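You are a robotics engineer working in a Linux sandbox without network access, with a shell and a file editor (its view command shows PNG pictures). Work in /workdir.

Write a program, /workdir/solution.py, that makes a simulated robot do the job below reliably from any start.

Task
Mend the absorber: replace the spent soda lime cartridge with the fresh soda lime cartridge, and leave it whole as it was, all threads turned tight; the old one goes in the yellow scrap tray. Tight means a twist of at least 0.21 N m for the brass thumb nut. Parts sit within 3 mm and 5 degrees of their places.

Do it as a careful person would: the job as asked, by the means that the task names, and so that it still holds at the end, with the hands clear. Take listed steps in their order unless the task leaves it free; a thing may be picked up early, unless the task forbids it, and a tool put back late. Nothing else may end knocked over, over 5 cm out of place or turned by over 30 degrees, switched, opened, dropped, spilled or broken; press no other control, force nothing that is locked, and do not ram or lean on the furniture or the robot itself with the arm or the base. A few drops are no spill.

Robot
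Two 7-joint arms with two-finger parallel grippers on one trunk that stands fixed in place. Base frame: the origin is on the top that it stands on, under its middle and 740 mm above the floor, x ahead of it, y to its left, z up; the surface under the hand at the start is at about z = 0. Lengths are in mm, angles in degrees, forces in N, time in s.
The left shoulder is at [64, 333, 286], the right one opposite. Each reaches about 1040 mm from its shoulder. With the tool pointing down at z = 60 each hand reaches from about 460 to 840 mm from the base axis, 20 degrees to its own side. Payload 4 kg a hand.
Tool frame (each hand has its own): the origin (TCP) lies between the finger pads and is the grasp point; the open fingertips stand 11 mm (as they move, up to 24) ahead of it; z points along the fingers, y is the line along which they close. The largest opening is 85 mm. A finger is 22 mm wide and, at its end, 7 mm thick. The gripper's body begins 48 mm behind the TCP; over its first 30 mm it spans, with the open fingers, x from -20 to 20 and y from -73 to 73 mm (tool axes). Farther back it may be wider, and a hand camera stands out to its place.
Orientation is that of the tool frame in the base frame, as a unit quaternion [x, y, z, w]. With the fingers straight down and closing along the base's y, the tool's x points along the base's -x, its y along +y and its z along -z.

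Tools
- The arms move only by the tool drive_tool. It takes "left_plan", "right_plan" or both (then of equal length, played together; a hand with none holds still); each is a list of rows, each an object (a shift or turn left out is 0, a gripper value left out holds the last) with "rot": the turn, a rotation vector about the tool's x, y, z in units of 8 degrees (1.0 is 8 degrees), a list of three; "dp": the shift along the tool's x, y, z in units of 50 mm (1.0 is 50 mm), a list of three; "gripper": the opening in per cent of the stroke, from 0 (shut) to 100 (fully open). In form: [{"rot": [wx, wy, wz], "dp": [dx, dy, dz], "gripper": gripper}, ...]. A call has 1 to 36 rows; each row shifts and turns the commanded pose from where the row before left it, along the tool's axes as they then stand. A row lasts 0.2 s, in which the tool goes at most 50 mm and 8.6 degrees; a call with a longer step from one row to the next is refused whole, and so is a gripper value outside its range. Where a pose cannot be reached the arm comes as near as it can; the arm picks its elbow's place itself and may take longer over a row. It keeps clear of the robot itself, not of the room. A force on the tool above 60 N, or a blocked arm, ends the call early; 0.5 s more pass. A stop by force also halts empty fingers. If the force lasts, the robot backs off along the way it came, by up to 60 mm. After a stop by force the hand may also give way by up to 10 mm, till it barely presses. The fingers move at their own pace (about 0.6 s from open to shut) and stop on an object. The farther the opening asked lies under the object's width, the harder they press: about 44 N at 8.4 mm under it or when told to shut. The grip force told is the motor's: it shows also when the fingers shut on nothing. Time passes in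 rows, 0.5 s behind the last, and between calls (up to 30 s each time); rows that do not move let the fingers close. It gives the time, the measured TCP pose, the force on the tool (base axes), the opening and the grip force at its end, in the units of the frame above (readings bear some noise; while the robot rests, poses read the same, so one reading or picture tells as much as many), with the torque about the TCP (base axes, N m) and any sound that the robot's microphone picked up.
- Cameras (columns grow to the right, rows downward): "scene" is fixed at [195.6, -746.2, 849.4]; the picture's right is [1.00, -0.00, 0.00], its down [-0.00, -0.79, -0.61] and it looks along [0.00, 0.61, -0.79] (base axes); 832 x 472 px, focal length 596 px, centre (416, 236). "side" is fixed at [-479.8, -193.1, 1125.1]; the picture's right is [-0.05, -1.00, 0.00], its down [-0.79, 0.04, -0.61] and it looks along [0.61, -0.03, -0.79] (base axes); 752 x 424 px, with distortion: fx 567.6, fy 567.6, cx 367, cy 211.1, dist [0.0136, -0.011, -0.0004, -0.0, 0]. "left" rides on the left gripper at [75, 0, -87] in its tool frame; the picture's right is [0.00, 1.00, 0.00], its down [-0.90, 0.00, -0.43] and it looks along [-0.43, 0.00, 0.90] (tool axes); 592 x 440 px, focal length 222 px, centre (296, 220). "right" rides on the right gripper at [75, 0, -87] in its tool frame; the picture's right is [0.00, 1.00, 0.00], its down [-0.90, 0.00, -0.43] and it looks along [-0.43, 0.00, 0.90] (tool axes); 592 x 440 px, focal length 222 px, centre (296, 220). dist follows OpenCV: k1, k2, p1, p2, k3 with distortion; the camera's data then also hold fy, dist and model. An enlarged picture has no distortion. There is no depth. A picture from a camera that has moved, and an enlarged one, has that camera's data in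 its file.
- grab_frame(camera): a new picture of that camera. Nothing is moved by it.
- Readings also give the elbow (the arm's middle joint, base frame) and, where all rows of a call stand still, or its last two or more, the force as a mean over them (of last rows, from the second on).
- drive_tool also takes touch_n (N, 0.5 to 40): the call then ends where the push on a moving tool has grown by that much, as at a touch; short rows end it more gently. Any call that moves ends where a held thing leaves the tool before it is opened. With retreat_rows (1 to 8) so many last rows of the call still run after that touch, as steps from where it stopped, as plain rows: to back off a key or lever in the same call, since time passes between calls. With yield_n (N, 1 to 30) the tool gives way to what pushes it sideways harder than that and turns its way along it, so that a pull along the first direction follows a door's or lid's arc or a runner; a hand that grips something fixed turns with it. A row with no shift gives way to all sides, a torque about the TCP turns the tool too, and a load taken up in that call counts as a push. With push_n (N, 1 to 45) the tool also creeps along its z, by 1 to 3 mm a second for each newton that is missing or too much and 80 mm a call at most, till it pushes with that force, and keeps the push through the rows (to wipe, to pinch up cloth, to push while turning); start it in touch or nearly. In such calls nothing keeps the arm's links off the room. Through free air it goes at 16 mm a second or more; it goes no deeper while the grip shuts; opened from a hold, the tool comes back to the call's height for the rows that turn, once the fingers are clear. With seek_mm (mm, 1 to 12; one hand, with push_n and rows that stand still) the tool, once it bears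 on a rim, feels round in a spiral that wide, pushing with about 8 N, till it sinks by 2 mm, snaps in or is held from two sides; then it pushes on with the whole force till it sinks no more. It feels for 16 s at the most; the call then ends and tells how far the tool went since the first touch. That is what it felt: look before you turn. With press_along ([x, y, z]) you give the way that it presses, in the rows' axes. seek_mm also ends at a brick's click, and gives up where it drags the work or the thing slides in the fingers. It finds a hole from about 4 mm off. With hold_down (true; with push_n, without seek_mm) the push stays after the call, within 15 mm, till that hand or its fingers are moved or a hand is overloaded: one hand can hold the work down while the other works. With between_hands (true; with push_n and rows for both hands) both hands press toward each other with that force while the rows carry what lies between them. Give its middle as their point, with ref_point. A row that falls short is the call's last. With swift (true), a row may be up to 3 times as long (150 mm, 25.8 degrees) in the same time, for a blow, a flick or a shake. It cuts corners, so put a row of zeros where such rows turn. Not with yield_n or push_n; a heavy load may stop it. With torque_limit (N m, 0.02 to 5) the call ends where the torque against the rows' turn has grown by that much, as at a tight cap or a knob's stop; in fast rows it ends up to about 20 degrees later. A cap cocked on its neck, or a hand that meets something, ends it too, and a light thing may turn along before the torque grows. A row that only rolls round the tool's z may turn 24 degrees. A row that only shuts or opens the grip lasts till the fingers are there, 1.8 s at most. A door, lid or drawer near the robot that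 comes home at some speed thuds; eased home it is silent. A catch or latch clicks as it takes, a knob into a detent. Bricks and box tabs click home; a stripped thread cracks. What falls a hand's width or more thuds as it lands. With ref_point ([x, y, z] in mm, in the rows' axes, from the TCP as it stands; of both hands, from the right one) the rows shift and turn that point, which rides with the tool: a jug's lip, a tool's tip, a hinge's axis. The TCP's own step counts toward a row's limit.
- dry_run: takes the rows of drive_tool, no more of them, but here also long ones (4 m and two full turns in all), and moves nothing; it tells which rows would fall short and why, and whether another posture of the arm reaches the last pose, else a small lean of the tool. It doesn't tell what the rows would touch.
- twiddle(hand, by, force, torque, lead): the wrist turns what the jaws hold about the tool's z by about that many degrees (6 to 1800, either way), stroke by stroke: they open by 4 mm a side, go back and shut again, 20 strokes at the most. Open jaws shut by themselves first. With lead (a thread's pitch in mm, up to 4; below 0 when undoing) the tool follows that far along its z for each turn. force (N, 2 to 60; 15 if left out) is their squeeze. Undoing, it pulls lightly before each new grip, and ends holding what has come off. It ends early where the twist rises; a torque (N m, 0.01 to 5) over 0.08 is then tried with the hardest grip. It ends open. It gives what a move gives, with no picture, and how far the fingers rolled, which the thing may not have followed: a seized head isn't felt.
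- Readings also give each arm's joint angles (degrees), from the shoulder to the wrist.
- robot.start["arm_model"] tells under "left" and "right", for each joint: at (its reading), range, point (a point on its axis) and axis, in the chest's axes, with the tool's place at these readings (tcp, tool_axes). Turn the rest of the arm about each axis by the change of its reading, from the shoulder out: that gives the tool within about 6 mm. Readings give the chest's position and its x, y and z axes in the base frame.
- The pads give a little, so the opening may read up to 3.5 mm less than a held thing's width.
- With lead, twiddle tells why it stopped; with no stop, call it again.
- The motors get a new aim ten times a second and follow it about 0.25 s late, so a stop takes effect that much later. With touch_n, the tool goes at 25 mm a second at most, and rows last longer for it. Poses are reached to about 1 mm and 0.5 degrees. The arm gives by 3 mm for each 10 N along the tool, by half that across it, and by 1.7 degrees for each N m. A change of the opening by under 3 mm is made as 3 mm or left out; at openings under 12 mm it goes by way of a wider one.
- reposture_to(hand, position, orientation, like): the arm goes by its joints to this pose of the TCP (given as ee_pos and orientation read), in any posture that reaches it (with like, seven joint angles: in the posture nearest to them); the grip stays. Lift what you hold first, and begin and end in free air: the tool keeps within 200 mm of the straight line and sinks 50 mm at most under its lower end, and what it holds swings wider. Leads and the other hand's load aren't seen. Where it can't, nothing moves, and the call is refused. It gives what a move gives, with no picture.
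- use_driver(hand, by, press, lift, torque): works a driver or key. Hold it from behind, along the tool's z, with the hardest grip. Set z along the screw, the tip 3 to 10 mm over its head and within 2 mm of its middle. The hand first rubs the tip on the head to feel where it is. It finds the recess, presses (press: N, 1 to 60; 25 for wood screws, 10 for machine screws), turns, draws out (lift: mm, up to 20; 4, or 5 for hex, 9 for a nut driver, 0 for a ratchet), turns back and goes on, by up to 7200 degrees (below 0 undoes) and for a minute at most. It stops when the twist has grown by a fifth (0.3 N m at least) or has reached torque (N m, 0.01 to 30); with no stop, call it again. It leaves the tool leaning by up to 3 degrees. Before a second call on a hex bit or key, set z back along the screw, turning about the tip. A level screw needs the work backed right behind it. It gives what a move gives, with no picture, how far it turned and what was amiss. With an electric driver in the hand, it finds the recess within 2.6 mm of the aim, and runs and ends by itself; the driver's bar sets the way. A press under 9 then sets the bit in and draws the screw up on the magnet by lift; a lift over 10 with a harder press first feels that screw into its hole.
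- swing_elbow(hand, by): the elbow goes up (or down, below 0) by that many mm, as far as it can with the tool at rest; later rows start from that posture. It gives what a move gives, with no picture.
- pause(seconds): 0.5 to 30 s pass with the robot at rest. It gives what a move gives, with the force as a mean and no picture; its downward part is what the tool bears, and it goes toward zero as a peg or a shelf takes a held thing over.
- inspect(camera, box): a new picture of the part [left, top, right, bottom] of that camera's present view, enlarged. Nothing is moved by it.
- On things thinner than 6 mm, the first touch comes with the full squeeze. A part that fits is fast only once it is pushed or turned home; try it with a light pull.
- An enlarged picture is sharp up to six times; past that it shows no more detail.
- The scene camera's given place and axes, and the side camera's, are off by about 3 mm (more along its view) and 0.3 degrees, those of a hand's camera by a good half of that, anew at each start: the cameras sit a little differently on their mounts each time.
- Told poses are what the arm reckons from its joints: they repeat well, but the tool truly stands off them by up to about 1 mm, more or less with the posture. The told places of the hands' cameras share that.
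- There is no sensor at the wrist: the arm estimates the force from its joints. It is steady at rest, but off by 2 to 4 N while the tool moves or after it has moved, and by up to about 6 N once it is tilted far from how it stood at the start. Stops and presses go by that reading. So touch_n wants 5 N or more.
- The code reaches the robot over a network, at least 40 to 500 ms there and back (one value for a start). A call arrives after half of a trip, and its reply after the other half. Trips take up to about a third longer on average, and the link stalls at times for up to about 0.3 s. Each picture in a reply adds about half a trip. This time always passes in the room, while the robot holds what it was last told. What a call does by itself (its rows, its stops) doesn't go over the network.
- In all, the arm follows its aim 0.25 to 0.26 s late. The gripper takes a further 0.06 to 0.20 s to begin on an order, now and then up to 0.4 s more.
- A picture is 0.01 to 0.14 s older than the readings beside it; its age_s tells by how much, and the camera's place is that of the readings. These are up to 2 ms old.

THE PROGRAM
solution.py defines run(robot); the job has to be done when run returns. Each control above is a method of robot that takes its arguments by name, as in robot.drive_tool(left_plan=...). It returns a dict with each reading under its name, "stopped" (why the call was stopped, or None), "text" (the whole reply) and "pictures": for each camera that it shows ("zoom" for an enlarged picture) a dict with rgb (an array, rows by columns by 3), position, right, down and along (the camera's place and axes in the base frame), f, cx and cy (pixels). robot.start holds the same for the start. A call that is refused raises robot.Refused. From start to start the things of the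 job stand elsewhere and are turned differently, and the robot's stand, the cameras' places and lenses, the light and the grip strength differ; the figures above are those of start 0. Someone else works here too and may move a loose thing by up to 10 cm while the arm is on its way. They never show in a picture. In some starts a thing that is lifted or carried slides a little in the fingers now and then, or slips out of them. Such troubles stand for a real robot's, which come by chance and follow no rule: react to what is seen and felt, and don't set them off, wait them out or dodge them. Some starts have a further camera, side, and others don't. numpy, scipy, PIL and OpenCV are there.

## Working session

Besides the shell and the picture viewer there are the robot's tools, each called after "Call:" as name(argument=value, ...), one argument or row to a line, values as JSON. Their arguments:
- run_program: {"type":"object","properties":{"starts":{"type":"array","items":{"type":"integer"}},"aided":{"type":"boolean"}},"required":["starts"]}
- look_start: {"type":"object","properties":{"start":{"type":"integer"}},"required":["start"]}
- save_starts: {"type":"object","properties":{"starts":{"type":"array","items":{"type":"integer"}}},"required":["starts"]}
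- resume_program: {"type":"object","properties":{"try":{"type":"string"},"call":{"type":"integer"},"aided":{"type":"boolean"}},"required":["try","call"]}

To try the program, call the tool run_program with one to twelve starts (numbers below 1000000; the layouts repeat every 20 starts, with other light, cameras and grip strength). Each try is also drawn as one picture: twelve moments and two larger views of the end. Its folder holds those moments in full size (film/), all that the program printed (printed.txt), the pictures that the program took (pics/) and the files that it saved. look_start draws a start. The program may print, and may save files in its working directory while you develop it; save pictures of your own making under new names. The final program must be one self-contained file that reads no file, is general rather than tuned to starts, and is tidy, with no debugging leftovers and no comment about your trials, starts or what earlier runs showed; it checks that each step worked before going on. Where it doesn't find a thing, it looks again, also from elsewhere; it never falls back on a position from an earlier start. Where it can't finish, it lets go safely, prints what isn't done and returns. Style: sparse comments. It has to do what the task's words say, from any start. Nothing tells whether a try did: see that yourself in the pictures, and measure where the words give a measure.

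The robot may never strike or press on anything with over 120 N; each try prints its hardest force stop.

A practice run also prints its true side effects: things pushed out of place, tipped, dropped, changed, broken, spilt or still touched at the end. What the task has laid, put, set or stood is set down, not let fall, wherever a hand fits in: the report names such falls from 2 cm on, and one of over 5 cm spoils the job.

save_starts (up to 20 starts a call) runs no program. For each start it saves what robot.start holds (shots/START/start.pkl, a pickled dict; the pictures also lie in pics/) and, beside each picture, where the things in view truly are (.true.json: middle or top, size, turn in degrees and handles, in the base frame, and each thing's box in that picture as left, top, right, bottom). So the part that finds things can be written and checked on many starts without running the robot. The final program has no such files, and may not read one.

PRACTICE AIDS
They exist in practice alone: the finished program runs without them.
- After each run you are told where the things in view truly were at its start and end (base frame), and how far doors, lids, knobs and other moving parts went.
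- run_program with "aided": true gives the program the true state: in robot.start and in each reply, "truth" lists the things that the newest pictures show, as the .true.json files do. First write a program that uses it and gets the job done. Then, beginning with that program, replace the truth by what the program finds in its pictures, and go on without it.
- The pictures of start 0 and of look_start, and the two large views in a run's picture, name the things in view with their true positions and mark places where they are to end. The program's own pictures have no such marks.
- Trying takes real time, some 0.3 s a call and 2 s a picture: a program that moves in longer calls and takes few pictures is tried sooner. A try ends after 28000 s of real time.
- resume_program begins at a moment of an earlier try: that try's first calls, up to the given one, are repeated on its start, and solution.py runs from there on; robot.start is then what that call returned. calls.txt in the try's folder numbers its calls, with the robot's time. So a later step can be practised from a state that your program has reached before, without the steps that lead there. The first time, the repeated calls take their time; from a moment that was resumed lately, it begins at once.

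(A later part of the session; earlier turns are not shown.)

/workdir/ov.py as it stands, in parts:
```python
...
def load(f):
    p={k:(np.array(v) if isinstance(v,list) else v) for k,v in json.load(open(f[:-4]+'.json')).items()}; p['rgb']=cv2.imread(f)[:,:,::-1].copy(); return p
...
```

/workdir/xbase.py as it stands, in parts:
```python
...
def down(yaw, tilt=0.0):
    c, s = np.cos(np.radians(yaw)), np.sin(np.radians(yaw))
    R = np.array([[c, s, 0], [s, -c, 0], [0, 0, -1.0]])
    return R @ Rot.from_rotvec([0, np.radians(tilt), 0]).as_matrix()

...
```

View /workdir/v/a.png

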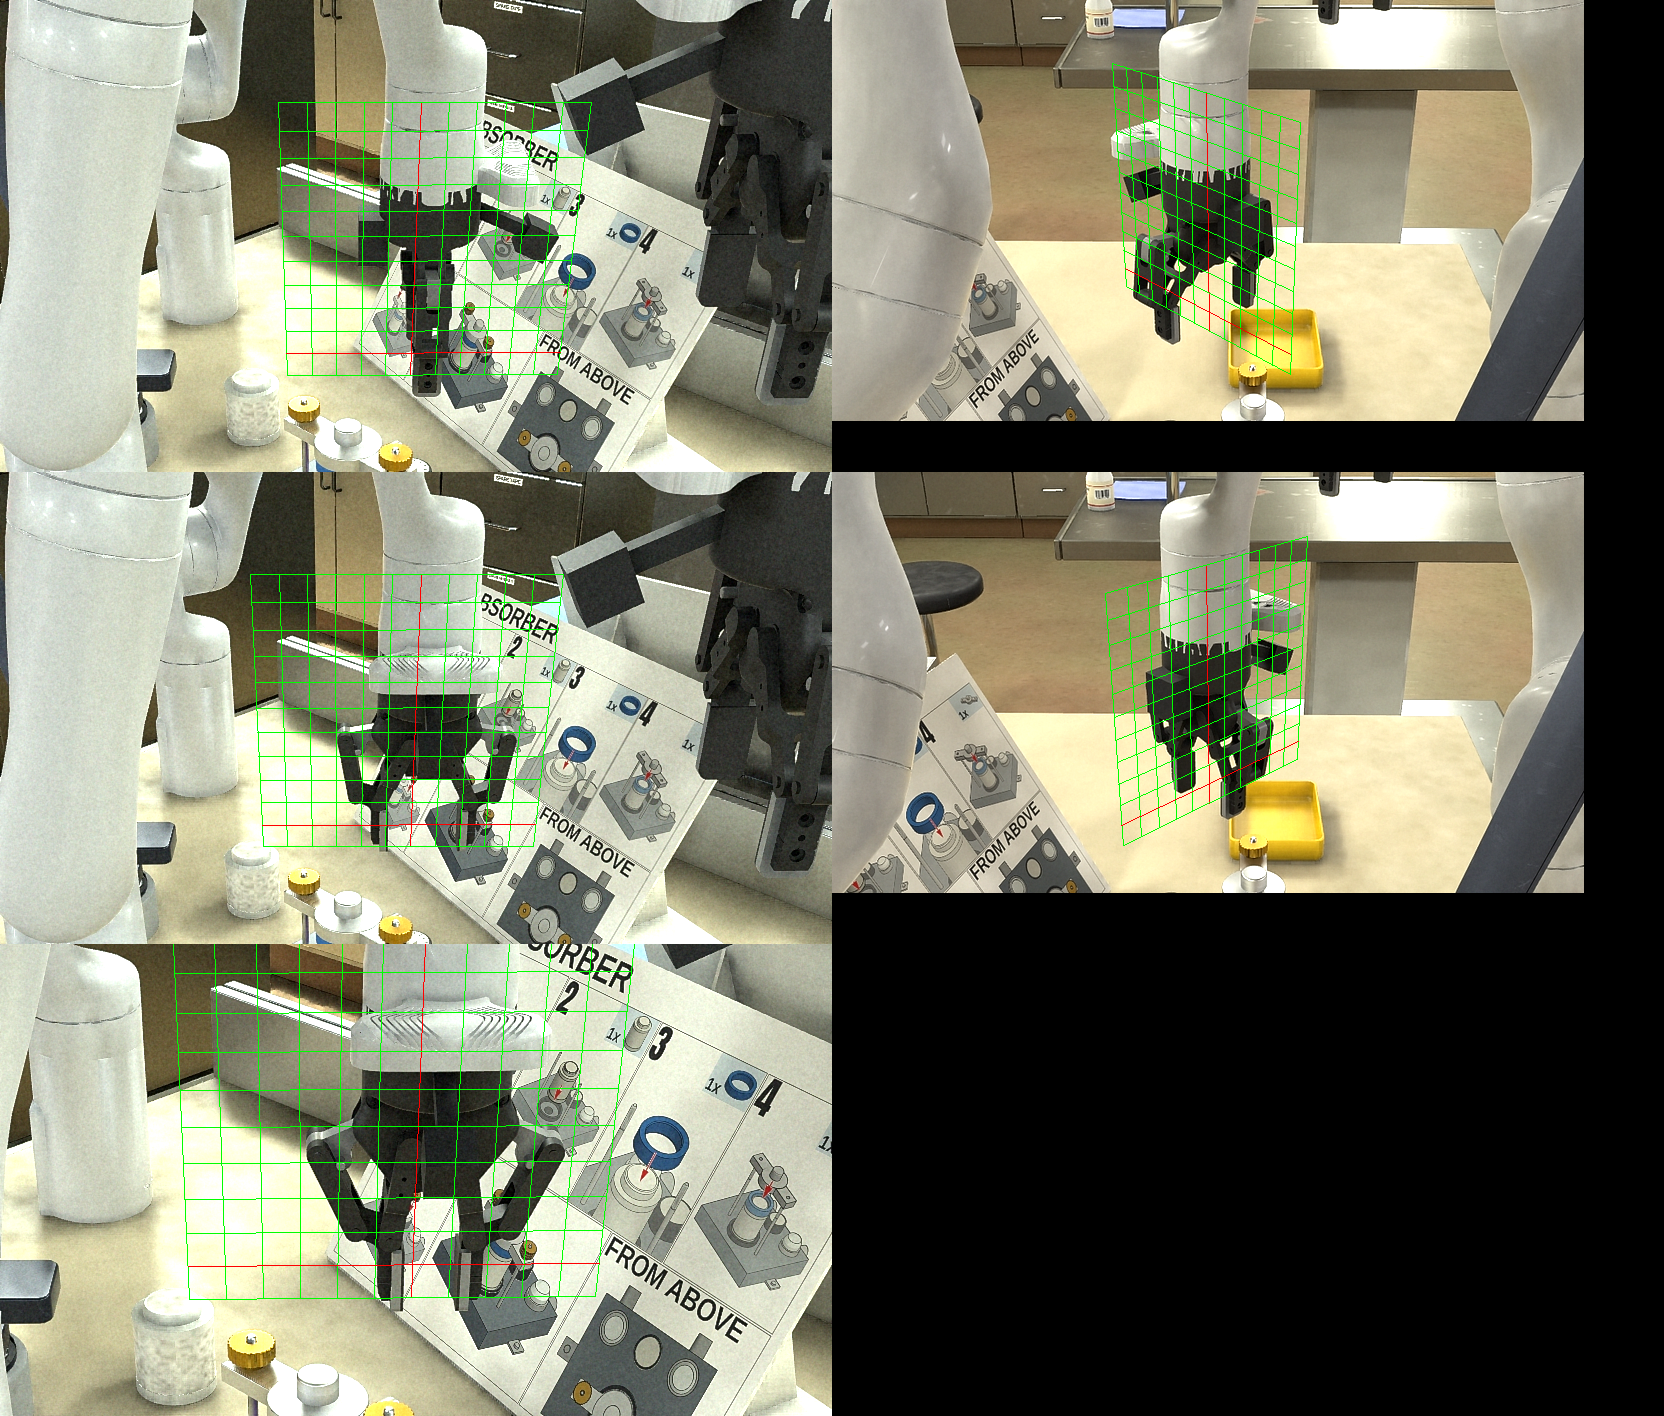

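```bash
mkdir -p /workdir/src; cd /workdir; cat > src/a_head.py <<'E'
"""Replace the absorber's soda lime cartridge. Lengths in mm, angles in degrees, base frame."""
import cv2
import numpy as np
from scipy import ndimage
from scipy.spatial.transform import Rotation

UP = np.array([0.0, 0.0, 1.0])

# Heights on the absorber and the distance of each stud from its middle.
DECK_Z, SHOULDER_Z, LID_Z, NUT_Z, THREAD_Z, STUD_Z = 30.0, 90.0, 102.0, 114.0, 120.0, 134.0
STUD_OFFSET = 54.0
PITCH = 1.0


class Trouble(Exception):
    """A step that could not be done."""


def wrap(angle, period=360.0):
    return (angle + period / 2) % period - period / 2


def heading(v):
    v = np.asarray(v, float)
    return np.degrees(np.arctan2(v[..., 1], v[..., 0]))


def flat(angle):
    a = np.radians(angle)
    return np.stack([np.cos(a), np.sin(a), np.zeros_like(a)], -1)


def length(v):
    return np.linalg.norm(v, axis=-1)


def unit(v):
    return v / np.maximum(length(v), 1e-9)[..., None]


def turn(vector):
    return Rotation.from_rotvec(vector, degrees=True).as_matrix()


def at_height(point, z):
    return np.array([point[0], point[1], z], float)


E
cat > src/b_geom.py <<'E'
# ---------------------------------------------------------------- shapes, as distance functions

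def box(centre, axes, half):
    def distance(points):
        q = np.abs((points - centre) @ axes) - half
        return length(np.maximum(q, 0)) + np.minimum(q.max(-1), 0)
    return distance


def post(centre, radius, top):
    def distance(points):
        q = np.stack([length(points[..., :2] - centre[:2]) - radius, points[..., 2] - top], -1)
        return length(np.maximum(q, 0)) + np.minimum(q.max(-1), 0)
    return distance


def rod(a, b, radius):
    a, b = np.asarray(a, float), np.asarray(b, float)

    def distance(points):
        t = np.clip((points - a) @ (b - a) / ((b - a) @ (b - a)), 0, 1)
        return length(points - a - t[..., None] * (b - a)) - radius
    return distance


TRUNK = [post(np.zeros(3), 52, 80), box(np.array([-20.0, 0, 92]), np.eye(3), (92, 32, 28)),
         rod((0, 0, 110), (-175, 0, 750), 26), rod((-160, -50, 900), (-160, 50, 900), 110)]


# ---------------------------------------------------------------- arms
# A pose is (x, y, z, yaw, tilt): yaw is the heading of the camera's side of the hand, and tilt
# swings the fingers toward that side about their closing line, which stays level.

UPPER_ARM, FOREARM, WRIST_TO_TCP = 421.0, 314.0, 310.0
ROLL_RANGE = 160.0
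STROKE = 85.0


def tool_axes(poses):
    poses = np.asarray(poses, float)
    ahead, tilt = flat(poses[..., 3]), np.radians(poses[..., 4])[..., None]
    x = ahead * np.cos(tilt) + UP * np.sin(tilt)
    z = ahead * np.sin(tilt) - UP * np.cos(tilt)
    return np.stack([x, np.cross(z, x), z], -1)


def pose_of(point, yaw, tilt=0.0):
    return np.array([point[0], point[1], point[2], yaw, tilt], float)


def raised(pose, by):
    return pose + np.array([0, 0, by, 0, 0])


def fingertip(opening):
    """How far the fingertips stand ahead of the TCP."""
    return np.sqrt(57.15 ** 2 - (opening / 2 - 5) ** 2) - 32.7


def hand_spheres(opening):
    """The hand as rows of (x, y, z, radius) in the tool frame."""
    tip, half = fingertip(opening), opening / 2
    spheres = [(0, 0, -100, 42), (-28, 0, -85, 22), (88, 0, -88, 22), (55, 0, -102, 12), (0, 0, -310, 62)]
    spheres += [(0, 0, z, 40) for z in range(-135, -280, -35)]
    spheres += [(62, y, -147, 25) for y in (-30, 0, 30)] + [(0, y, -70, 23) for y in (-40, -15, 15, 40)]
    for side in (-1, 1):
        spheres += [(x, side * (half + 4), tip - back, 5) for x in (-6, 6) for back in (5, 14, 23, 32)]
        for t in np.linspace(0, 1, 4):
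            y, z = (half + 12) * (1 - t) + 60 * t, (tip - 42) * (1 - t) - 70 * t
            spheres += [(x, side * y, z, 12) for x in (-6, 6)]
    return np.array(spheres, float)


def line(a, b, step=30.0, spin=7.5):
    """Poses from a (left out) to b."""
    d = b - a
    n = int(np.ceil(max(length(d[:3]) / step, np.hypot(d[3], d[4]) / spin, 1e-6)))
    return a + d * np.arange(1, n + 1)[:, None] / n


class Arm:
    def __init__(self, link, side):
        self.link, self.side = link, side
        model = link.reading['arm_model'][side]
        chest = np.array(link.reading['chest position'])
        self.shoulder = chest + at_height(model['point'][0], model['point'][1][2])
        self.roll_sign = np.sign(model['axis'][6][2])
        self.outward = 90.0 * np.sign(self.shoulder[1])
        self.anchor()

    def read(self, name):
        return np.asarray(self.link.reading[f'{self.side}_{name}'], float)

    @property
    def position(self):
        return self.read('ee_pos')

    @property
    def axes(self):
        return Rotation.from_quat(self.read('orientation')).as_matrix()

    @property
    def opening(self):
        return float(self.read('gripper_width'))

    @property
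    def pose(self):
        """The measured pose, its yaw counted the way that the wrist is wound."""
        axes = self.axes
        yaw = heading(axes[:, 1]) + 90
        tilt = np.degrees(np.arctan2(axes[:, 2] @ flat(yaw), -axes[2, 2]))
        wound = self.bearing(self.position) + self.roll_sign * self.read('joint angles')[6]
        return pose_of(self.position, wound + wrap(yaw - wound), tilt)

    def anchor(self):
        self.aim, self.aim_axes = self.position, self.axes

    def bearing(self, points):
        return heading(np.asarray(points)[..., :3] - self.shoulder)

    def unwound(self, pose):
        """The same pose with its yaw inside the wrist's range."""
        pose = np.array(pose, float)
        bearing = self.bearing(pose)
        pose[..., 3] = bearing + wrap(pose[..., 3] - bearing)
        return pose

    def shapes(self):
        elbow, wrist = self.read('elbow'), self.position - WRIST_TO_TCP * self.axes[:, 2]
        outer = flat(self.bearing(wrist) + self.outward) * 55
        return [post(self.shoulder, 48, self.shoulder[2] + 48), rod(self.shoulder, self.shoulder + outer, 50),
                rod(self.shoulder + outer, elbow, 55), rod(elbow, wrist, 58), rod(wrist, self.position, 75)]

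    def posture(self, poses):
        """Elbow and wrist with the elbow up, and whether the joints allow it."""
        axes = tool_axes(poses)
        wrist = poses[:, :3] - WRIST_TO_TCP * axes[:, :, 2]
        span = length(wrist - self.shoulder)
        along = unit(wrist - self.shoulder)
        sideways = unit(np.cross(UP, along))
        near = (UPPER_ARM ** 2 - FOREARM ** 2 + span ** 2) / (2 * span)
        high = np.sqrt(np.maximum(UPPER_ARM ** 2 - near ** 2, 0))
        elbow = self.shoulder + along * near[:, None] + np.cross(along, sideways) * high[:, None]
        forearm = unit(wrist - elbow)
        hinge = np.cross(forearm, axes[:, :, 2])
        bend = np.degrees(np.arctan2(length(hinge), (forearm * axes[:, :, 2]).sum(1)))
        roll = np.degrees(np.arctan2((hinge * axes[:, :, 0]).sum(1), -(hinge * axes[:, :, 1]).sum(1)))
        wound = poses[:, 3] - self.bearing(poses)
        roll = wound + wrap(roll - wound)
        fits = (span > 262) & (span < 712) & (bend > 18) & (bend < 110) & (np.abs(roll) <= ROLL_RANGE)
        return elbow, wrist, fits & ((hinge * sideways).sum(1) > 0.3 * length(hinge))

    def clearance(self, poses, spheres, shapes):
        """For each pose, the least gap between arm and shapes; far below zero if out of reach."""
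        poses = np.atleast_2d(poses)
        elbow, wrist, fits = self.posture(poses)
        centres = poses[:, None, :3] + np.einsum('nij,mj->nmi', tool_axes(poses), spheres[:, :3])
        t = np.linspace(0.2, 1, 5)[None, :, None]
        links = [wrist[:, None] + t * (elbow - wrist)[:, None], self.shoulder + t * (elbow - self.shoulder)[:, None]]
        centres = np.concatenate([centres] + links, 1)
        radii = np.concatenate([spheres[:, 3], np.full(10, 58.0)])
        column = post(self.shoulder, 50, self.shoulder[2] + 50)
        gap = (column(centres[:, :len(spheres)]) - spheres[:, 3]).min(1)
        for shape in shapes:
            gap = np.minimum(gap, (shape(centres) - radii).min(1))
        return np.where(fits, gap, -1000.0)

    def arc(self, a, b, step):
        """Poses from a (left out) to b, round the arm's own foot."""
        count = len(line(a, b, step * 0.7, 6.0))
        t = np.arange(1, count + 1) / count
        poses = a + (b - a) * t[:, None]
        radii = length(np.array([a[:2], b[:2]]) - self.shoulder[:2])
        bearings = self.bearing(a) * (1 - t) + self.bearing(b) * t
        poses[:, :2] = (self.shoulder + flat(bearings) * (radii[0] * (1 - t) + radii[1] * t)[:, None])[:, :2]
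        return poses

    def route(self, goal, spheres, shapes, floor=0.0, step=35.0, start=None):
        """The lowest clear way to the goal: up, across and down. None if there is none."""
        start = self.pose if start is None else start
        ends = self.clearance(np.array([start, goal]), spheres, shapes)
        needed = min(12.0, ends[1] - 1, ends[0] - 1 if ends[0] > -100 else 12.0)
        low = max(min(start[2], goal[2]), floor)
        for height in np.r_[max(start[2], goal[2], floor), low + np.arange(15, 400, 15)]:
            a, b = raised(start, max(height - start[2], 0)), raised(goal, max(height - goal[2], 0))
            for across in (line(a, b, step), self.arc(a, b, step)):
                fine = np.vstack([line(p, q, 10.0, 4.0) for p, q in zip(np.vstack([a, across]), across)])
                upright = np.vstack([line(start, a, 10.0), line(goal, b, 10.0)])
                if (self.clearance(fine, spheres, shapes).min() >= max(needed, 2.0)
                        and self.clearance(upright, spheres, shapes).min() >= needed):
                    rise = [line(start, a, step), [a]] if a[2] > start[2] + 1 else []
                    sink = [[b], line(b, goal, step)] if b[2] > goal[2] + 1 else []
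                    return np.vstack(rise + [across] + sink)
        return None

    def drive(self, rows, **guards):
        reply = self.link.call('drive_tool', **{f'{self.side}_plan': rows}, **guards)
        return reply['stopped']

    def rows_through(self, poses):
        rows = []
        for point, axes in zip(poses[:, :3], tool_axes(poses)):
            shift = self.aim_axes.T @ (point - self.aim)
            spin = Rotation.from_matrix(self.aim_axes.T @ axes).as_rotvec(degrees=True)
            parts = int(np.ceil(max(length(shift) / 49, length(spin) / 8.5, 1e-6)))
            for part in range(parts):
                step = turn(spin * part / parts).T @ shift
                rows.append({'dp': (step / parts / 50).tolist(), 'rot': (spin / parts / 8).tolist()})
            self.aim, self.aim_axes = point.copy(), axes
        return rows

    def play(self, rows, **guards):
        """Runs the rows and returns why they were stopped, or None."""
        for first in range(0, len(rows), 36):
            stopped = self.drive(rows[first:first + 36], **guards)
            if stopped:
                self.anchor()
                return stopped
        miss = self.position - self.aim
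        if length(miss) > 4 or guards.get('push_n'):
            self.anchor()
        else:
            twist = Rotation.from_matrix(self.aim_axes.T @ self.axes).as_rotvec(degrees=True)
            self.aim, self.aim_axes = self.aim + 0.25 * miss, self.aim_axes @ turn(0.25 * twist)
        return None

    def follow(self, poses, opening=None, **guards):
        rows = self.rows_through(np.atleast_2d(poses))
        if opening is not None:
            rows[0]['gripper'] = 100 * opening / STROKE
        return self.play(rows, **guards)

    def slide(self, goal, step=15.0, **options):
        return self.follow(line(self.pose, goal, step), **options)

    def settle(self, goal, within=0.5, tries=4):
        """Nudges the tool until it stands over the goal."""
        for _ in range(tries):
            miss = self.pose - goal
            if length(miss[:2]) <= within and abs(miss[2]) <= 1.2 and np.abs(miss[3:]).max() < 0.5:
                return
            self.aim = self.aim + 0.5 * (self.position - self.aim)
            self.follow(goal)

    def grip_row(self, opening):
        return {'gripper': float(np.clip(100 * opening / STROKE, 0, 100))}

    def grip(self, opening):
        self.drive([self.grip_row(opening)])

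    def roll_rows(self, by, rise=0.0):
        """Rows that add to the yaw of the upright tool, no faster than its last joint can alone."""
        count = int(np.ceil(abs(by) / 13.5))
        self.aim, self.aim_axes = self.aim - rise * self.aim_axes[:, 2], self.aim_axes @ turn((0, 0, -by))
        return [{'rot': [0, 0, float(-by / count / 8)], 'dp': [0, 0, float(-rise / count / 50)]}] * count


class Link:
    """The robot and its newest readings."""

    def __init__(self, robot):
        self.robot, self.reading = robot, dict(robot.start)

    def call(self, name, **arguments):
        reply = getattr(self.robot, name)(**arguments)
        self.reading.update(reply)
        return reply


E
cat > t_plan.py <<'E'
import pickle, json, glob, numpy as np
exec(open('src/a_head.py').read()+open('src/b_geom.py').read())
np.set_printoptions(suppress=True, precision=1, linewidth=200)
class Rb: pass
def truth(i):
    T={}
    for f in glob.glob(f'shots/{i}/pics/*.true.json'):
        for t in json.load(open(f))['things']:
            if t['name']=='leaflet' and t['yaw']>0: continue
            T[t['name']]=t
    return T
if __name__=='__main__':
  for i in range(20):
    rb=Rb(); rb.start=pickle.load(open(f'shots/{i}/start.pkl','rb')); L=Link(rb); T=truth(i)
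    C=np.array(T['clamp lid']['centre']); yaw=T['clamp lid']['yaw']; A=turn((0,0,yaw))
    loc=lambda p:((np.array(p)-C)@A)[:2]
    out=[]
    for s in ('left','right'):
        a=Arm(L,s); e,w,f=a.posture(a.pose[None]); out.append((a.pose[3:], a.roll_sign, a.read('joint angles')[6], f))
    print(i,'fresh',loc(T['fresh soda lime cartridge']['centre']),'tray',loc(T['yellow scrap tray']['top']),'leaf',loc(T['leaflet']['centre']),T['leaflet']['yaw']-yaw, out if i in (0,11) else '')
  a=Arm(L,'left')
  for rho in (-150,-60,0,60,150):
    for tilt in (-20,0,30):
        p=pose_of((200,-150,100),a.bearing((200,-150,0))+rho,tilt); print(rho,tilt,a.posture(p[None]))
E
python3 t_plan.py
```

```text
0 fresh [-186.   118.1] tray [250.3  41. ] leaf [ 17.7 296.3] -3.0 [(array([-180.1,   -0.1]), np.float64(-1.0), np.float64(128.2), array([ True])), (array([-180.1,    0.1]), np.float64(1.0), np.float64(-146.5), array([ True]))]
1 fresh [-170.4  112.4] tray [244.7  45.3] leaf [112.4 279.3] -18.0 
2 fresh [ -16. -163.] tray [205.  16.] leaf [ 14. 306.] -7.0 
3 fresh [-74.2 -85.6] tray [210.7  19.8] leaf [ 81.3 303.3] -9.0 
4 fresh [-171.1  135.8] tray [255.3  19.1] leaf [130.8 304.8] -14.0 
5 fresh [ -29.7 -110.3] tray [216.4 -99. ] leaf [ 17.7 266.6] 9.0 
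6 fresh [ -19.1 -125.2] tray [247.5  29.7] leaf [-41.  244.7] -1.0 
7 fresh [-147.  -28.] tray [249. -53.] leaf [-129.  268.] 0.0 
8 fresh [-129.  -96.] tray [281.  66.] leaf [-27. 281.] 0.0 
9 fresh [-117.4  140. ] tray [263.8 -21.9] leaf [-14.8 303.3] 1.0 
10 fresh [-186.7   35.4] tray [256.7 -91.2] leaf [-86.3 237.6] 1.0 
11 fresh [ -67.2 -190.2] tray [282.8  99. ] leaf [-50.9 291.3] 16.0 [(array([180.,   0.]), np.float64(-1.0), np.float64(-141.5), array([ True])), (array([180.,   0.]), np.float64(1.0), np.float64(129.5), array([ True]))]
12 fresh [-277.  -52.] tray [202.   4.] leaf [-83. 307.] -15.0 
13 fresh [-178.2   19.8] tray [220.6 -87.7] leaf [-80.6 278.6] 6.0 
14 fresh [-183.8  106.1] tray [254.6 -50.9] leaf [ 73.5 268.7] 1.0 
15 fresh [-140.   148.5] tray [252.4  67.2] leaf [ 36.1 303.3] -3.0 
16 fresh [-188.1   91.9] tray [219.2  11.3] leaf [ 79.9 331.6] -4.0 
17 fresh [-135.  -53.] tray [252.   6.] leaf [ 68. 294.] -16.0 
18 fresh [-204.4   65.8] tray [274.4 -31.1] leaf [-31.8 304.8] -16.0 
19 fresh [-128.7   72.1] tray [283.5 101.1] leaf [-70.7 302.6] -4.0 
-150 -20 (array([[ 94.5, 109.4, 642.5]]), array([[123.4, -76.7, 391.3]]), array([ True]))
-150 0 (array([[133.5,  78.4, 615. ]]), array([[ 200., -150.,  410.]]), array([ True]))
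-150 30 (array([[201.1,   1.5, 507.7]]), array([[ 312. , -257.2,  368.5]]), array([ True]))
-60 -20 (array([[ 96.4,  26.4, 574.9]]), array([[ 126.7, -226.6,  391.3]]), array([ True]))
-60 0 (array([[133.5,  78.4, 615. ]]), array([[ 200., -150.,  410.]]), array([ True]))
-60 30 (array([[202.6, 117.9, 620.1]]), array([[307.2, -38. , 368.5]]), array([ True]))
0 -20 (array([[153. ,  11.4, 544.5]]), array([[ 229.7, -251.8,  391.3]]), array([ True]))
0 0 (array([[133.5,  78.4, 615. ]]), array([[ 200., -150.,  410.]]), array([ True]))
0 30 (array([[118.5, 129.8, 651.3]]), array([[156.6,  -1.2, 368.5]]), array([False]))
60 -20 (array([[192.6,  54.4, 574.9]]), array([[ 303. , -175.2,  391.3]]), array([ True]))
60 0 (array([[133.5,  78.4, 615. ]]), array([[ 200., -150.,  410.]]), array([ True]))
60 30 (array([[ 54. ,  74.6, 620.1]]), array([[  49.4, -113.1,  368.5]]), array([ True]))
150 -20 (array([[149.7, 125.5, 642.5]]), array([[225.2, -47. , 391.3]]), array([ True]))
150 0 (array([[133.5,  78.4, 615. ]]), array([[ 200., -150.,  410.]]), array([ True]))
150 30 (array([[117.8, -22.8, 507.7]]), array([[ 163.1, -300.6,  368.5]]), array([ True]))
```

```bash
cd /workdir; cat > src/x_phys.py <<'E'
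np.set_printoptions(suppress=True, precision=1, linewidth=200)
import json
def show(a, tag):
    r = a.link.reading
    extra = [l for l in r['text'].split('\n') if not l.startswith(('left_', 'right_', 'chest', 't:', 'truth', 'left joints', 'right joints'))]
    print(f"{tag} t={r['t']} pose={a.pose} w={a.opening} gf={a.read('grip_force')} F={a.read('wrist_force')} Mz={a.read('moment')[2]} q3={a.read('joint angles')[2]}", ' | '.join(extra)[:300])
def tr(link, name):
    return [t for t in link.reading['truth'] if t['name'] == name]
N = [0]
def zoom(a, X, k, tag, name=None):
    d = a.axes.T @ (np.array(X) - a.position) - [75, 0, -87]
    z = d @ [-0.43, 0, 0.903]; u = 296 + 221.8 * d[1] / z; v = 220 + 221.8 * (d @ [-0.903, 0, -0.43]) / z
    w, h = 296 / k, 220 / k
    u = np.clip(u, w, 592 - w); v = np.clip(v, h, 440 - h)
    if k == 1: r = a.link.call('grab_frame', camera=a.side); p = r['pictures'][a.side]
    else: r = a.link.call('inspect', camera=a.side, box=[float(u - w), float(v - h), float(u + w), float(v + h)]); p = r['pictures']['zoom']
    import pickle
    pickle.dump(dict(pic=p, truth=r['truth'], pos=a.position, axes=a.axes, opening=a.opening, tag=tag), open(f'x{N[0]:03d}_{tag}.pkl', 'wb')); N[0] += 1
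    if name: print('    ', tag, [(t['centre'], t['yaw'], t['tilt']) for t in tr(a.link, name)])
NUT, LID, RING, OLD, NEW = 'brass thumb nut', 'clamp lid', 'seal ring', 'spent soda lime cartridge', 'fresh soda lime cartridge'
def goto(a, goal, z, opening=None):
    s = a.pose; p1 = raised(s, max(z - s[2], 0)); p2 = raised(goal, max(z - goal[2], 0))
    st = a.follow(np.vstack([line(s, p1), [p1], line(p1, p2), [p2], line(p2, goal)]), opening=opening)
    if st: print('STOP', st)
def touch(a, goal, over=3, under=4, n=6):
    a.slide(raised(goal, over), 10)
    st = a.slide(raised(goal, -under), 1.0, touch_n=n); show(a, '  touch %s' % st)
    return st
def run(robot):
    L = Link(robot); T = {t['name']: t for t in robot.start['truth']}
    C = at_height(T[LID]['centre'], 0); yaw = T[LID]['yaw']; u, v = flat(yaw), flat(yaw + 90)
    nuts = [np.array(t['centre']) for t in tr(L, NUT)]
    if len(nuts) == 2: C = (C + at_height(nuts[0] + nuts[1], 0)) / 3
    arms = sorted([Arm(L, s) for s in ('left', 'right')], key=lambda a: -length(a.shoulder[:2] - C[:2]))
    a, b = arms
    park = pose_of(at_height(b.shoulder + 340 * flat(b.outward), 400), 0); park[3] = b.outward + b.pose[3] - b.bearing(b.pose)
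    b.follow(b.route(park, hand_spheres(85), TRUNK + a.shapes(), floor=400)); show(b, 'parked')
    ahead = a.bearing(C)
    goto(a, pose_of(at_height(C, 380), ahead), 400); show(a, 'over'); zoom(a, C, 1, 'wide'); zoom(a, C + 100 * UP, 3, 'over')
    for rho in (-120, 120, 0):
        goto(a, pose_of(at_height(C, 230), ahead + rho), 230); show(a, 'cal'); zoom(a, C + 115 * UP, 2.2, 'cal')
    # fingertips
    spots = {'n0': C - 105 * v - 50 * u, 'n1': C - 105 * v - 100 * u, 'lid': C - 150 * u + 0 * v, 'ring': C + 145 * u + 90 * v}
    for w in (24, 56):
        goto(a, a.unwound(pose_of(at_height(spots['n0'], 35), ahead + 120)), 190 if w == 24 else 35, opening=w)
        touch(a, a.unwound(pose_of(at_height(spots['n0'], fingertip(w)), ahead + 120)), under=6); print('tip', w, fingertip(w))
    rest = {}
    for i, s in enumerate((C - 54 * u, C + 54 * u)):
        ah = a.bearing(s); lo, hi = ah - 150, ah + 150
        z = 141.0
        goto(a, pose_of(at_height(s, 175), lo), 190, opening=38); a.settle(pose_of(at_height(s, 175), lo)); zoom(a, s + 129 * UP, 6, 'nut_on')
        a.slide(pose_of(at_height(s, z), lo), 10); a.settle(pose_of(at_height(s, z), lo)); show(a, 'at nut')
        for k in range(8):
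            a.play([a.grip_row(21)] + a.roll_rows(300, 300 / 360)); show(a, 'turn'); z += 300 / 360
            if k >= 5:
                zoom(a, s + 135 * UP, 6, 'nut_turned', NUT)
                st = a.slide(raised(a.pose, 7), 1.5, touch_n=10); show(a, 'pull %s' % st)
                if not st: break
                a.slide(pose_of(at_height(s, z), hi))
            a.play([a.grip_row(37)] + a.roll_rows(-300) + a.rows_through(pose_of(at_height(s, z), lo)[None]))
        a.slide(pose_of(at_height(s, 180), hi), 5); show(a, 'lifted'); zoom(a, s + 168 * UP, 6, 'nut_held', NUT)
        g = pose_of(at_height(spots['n%d' % i], 27), ah + 120)
        goto(a, raised(g, 20), 185); touch(a, g); a.grip(40); rest['n%d' % i] = g
        a.slide(raised(g, 45)); zoom(a, spots['n%d' % i] + 15 * UP, 5, 'nut_table', NUT); a.slide(raised(g, 90)); zoom(a, spots['n%d' % i] + 15 * UP, 2, 'nut_table_far', NUT)
    # lid
    g0 = a.unwound(pose_of(at_height(C, 102 + 38.5), yaw))
    goto(a, raised(g0, 45), 190, opening=40); zoom(a, C + 114 * UP, 1.8, 'lid_on', LID)
    a.slide(g0, 10); a.settle(g0); a.grip(15); show(a, 'lid gripped'); zoom(a, C + 114 * UP, 1.6, 'lid_held0', LID)
    st = a.slide(raised(g0, 45), 4, touch_n=20); show(a, 'lid lifted %s' % st); zoom(a, C + 159 * UP, 1.6, 'lid_held', LID)
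    gl = a.unwound(pose_of(at_height(spots['lid'], 38.5), yaw + 90))
    goto(a, raised(gl, 20), 195); touch(a, gl); a.grip(40); a.slide(raised(gl, 45)); zoom(a, spots['lid'] + 12 * UP, 1.8, 'lid_table', LID); a.slide(raised(gl, 100)); zoom(a, spots['lid'] + 12 * UP, 1.8, 'lid_table_far', LID)
    # ring
    r0 = a.unwound(pose_of(at_height(C, 90 + 22.3), yaw))
    goto(a, raised(r0, 55), 190, opening=72); zoom(a, C + 102 * UP, 2, 'ring_on', RING)
    a.slide(r0, 10); a.settle(r0); a.grip(53); show(a, 'ring gripped'); zoom(a, C + 102 * UP, 3, 'ring_held0', RING)
    st = a.slide(raised(r0, 20), 3, touch_n=20); show(a, 'ring lifted %s' % st); a.slide(raised(r0, 60)); zoom(a, C + 162 * UP, 3, 'ring_held', RING)
    gr = a.unwound(pose_of(at_height(spots['ring'], 22.3), yaw))
    goto(a, raised(gr, 20), 175); touch(a, gr); a.grip(70); a.slide(raised(gr, 45)); zoom(a, spots['ring'] + 12 * UP, 3, 'ring_table', RING)
    # spent
    c0 = a.unwound(pose_of(at_height(C, 30 + 52), yaw))
    goto(a, raised(c0, 85), 180, opening=72); zoom(a, C + 90 * UP, 2.5, 'old_on', OLD)
    a.slide(c0, 10); a.settle(c0); a.grip(50); show(a, 'old gripped'); zoom(a, C + 80 * UP, 2.2, 'old_held0', OLD)
    st = a.slide(raised(c0, 20), 3, touch_n=30); show(a, 'old lifted %s' % st); a.slide(raised(c0, 120)); zoom(a, C + 200 * UP, 2.2, 'old_held', OLD)
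    Y = np.array(T['yellow scrap tray']['top']); gt = a.unwound(pose_of(Y + 52 * UP, yaw))
    goto(a, raised(gt, 70), 205); zoom(a, Y, 1, 'tray'); touch(a, gt); a.grip(72); a.slide(raised(gt, 100)); zoom(a, Y, 1.5, 'old_tray', OLD)
    goto(a, raised(c0, 100), 200); zoom(a, C + 50 * UP, 2.2, 'seat')
    # fresh
    F = at_height(T[NEW]['centre'], 0); gf = a.unwound(pose_of(F + 52 * UP, yaw - 90))
    goto(a, raised(gf, 110), 200); zoom(a, F, 1, 'new_far', NEW); F = at_height(tr(L, NEW)[0]['centre'], 0); gf[:2] = F[:2]
    a.slide(raised(gf, 50), opening=80); zoom(a, F + 50 * UP, 2.5, 'new_table', NEW)
    a.slide(gf, 10); a.settle(gf); a.grip(50); show(a, 'new gripped'); a.slide(raised(gf, 40)); zoom(a, F + 90 * UP, 2.2, 'new_held', NEW)
    goto(a, raised(c0, 25), 205); a.settle(raised(c0, 25)); zoom(a, C + 60 * UP, 2.2, 'new_over', NEW)
    touch(a, c0, over=12); a.grip(72); a.slide(raised(c0, 85)); zoom(a, C + 90 * UP, 2.5, 'new_on', NEW)
    # ring back
    goto(a, raised(gr, 45), 180, opening=72); zoom(a, spots['ring'] + 12 * UP, 3, 'ring_table', RING)
    a.slide(gr, 10); a.settle(gr); a.grip(53); show(a, 'ring gripped')
    goto(a, raised(r0, 16), 175); a.settle(raised(r0, 16)); zoom(a, C + 118 * UP, 3, 'ring_over', RING)
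    touch(a, r0, over=11); a.grip(70); a.slide(raised(r0, 55)); zoom(a, C + 102 * UP, 2, 'ring_on', RING)
    # lid back
    goto(a, raised(gl, 45), 190, opening=40); zoom(a, spots['lid'] + 12 * UP, 1.8, 'lid_table', LID)
    a.slide(gl, 10); a.settle(gl); a.grip(15); show(a, 'lid gripped')
    goto(a, raised(g0, 38), 195); a.settle(raised(g0, 38)); zoom(a, C + 152 * UP, 1.6, 'lid_over', LID); zoom(a, C + 152 * UP + 54 * u, 6, 'lid_hole', LID); zoom(a, C + 152 * UP - 54 * u, 6, 'lid_hole2', LID)
    touch(a, g0, over=35, n=8); a.grip(40); a.slide(raised(g0, 45)); zoom(a, C + 114 * UP, 1.8, 'lid_on', LID)
    for i, s in enumerate((C - 54 * u, C + 54 * u)):
        g = rest['n%d' % i]; ah = a.bearing(s); lo, hi = ah - 150, ah + 150
        goto(a, raised(g, 45), 190, opening=40); zoom(a, spots['n%d' % i] + 15 * UP, 5, 'nut_table', NUT)
        a.slide(g, 10); a.settle(g); a.grip(21); show(a, 'nut gripped')
        top = pose_of(at_height(s, 134 + 27 + 4), hi)
        goto(a, raised(top, 20), 190); zoom(a, s + 155 * UP, 4, 'nut_over', NUT); a.slide(top); a.settle(top); show(a, 'over stud'); zoom(a, s + 150 * UP, 6, 'nut_over', NUT)
        touch(a, pose_of(at_height(s, 147), hi), over=17); zoom(a, s + 135 * UP, 6, 'nut_start', NUT)
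        z = 147.0
        for k in range(6):
            st = a.play([a.grip_row(22)] + a.roll_rows(-300, -300 / 360), torque_limit=0.4); show(a, 'turn %s' % st); z -= 300 / 360
            if k in (0, 5): zoom(a, s + 135 * UP, 6, 'nut_turned', NUT)
            if st: break
            back = 300 if k < 5 else 150
            a.play([a.grip_row(37)] + a.roll_rows(back) + a.rows_through(pose_of(at_height(s, z), lo + back)[None]))
        for tq in ((0.3, 0.4, 0.5, 0.7, 1.0) if i else (0.35,)):
            L.call('twiddle', hand=a.side, by=720, lead=1.0, force=20, torque=tq); a.anchor(); show(a, 'twiddle %g' % tq)
            zoom(a, s + 129 * UP, 6, 'nut_tight', NUT)
        a.slide(raised(a.pose, 45))
E
cat src/a_head.py src/b_geom.py src/x_phys.py > solution.py
```

```text
(no output)
```

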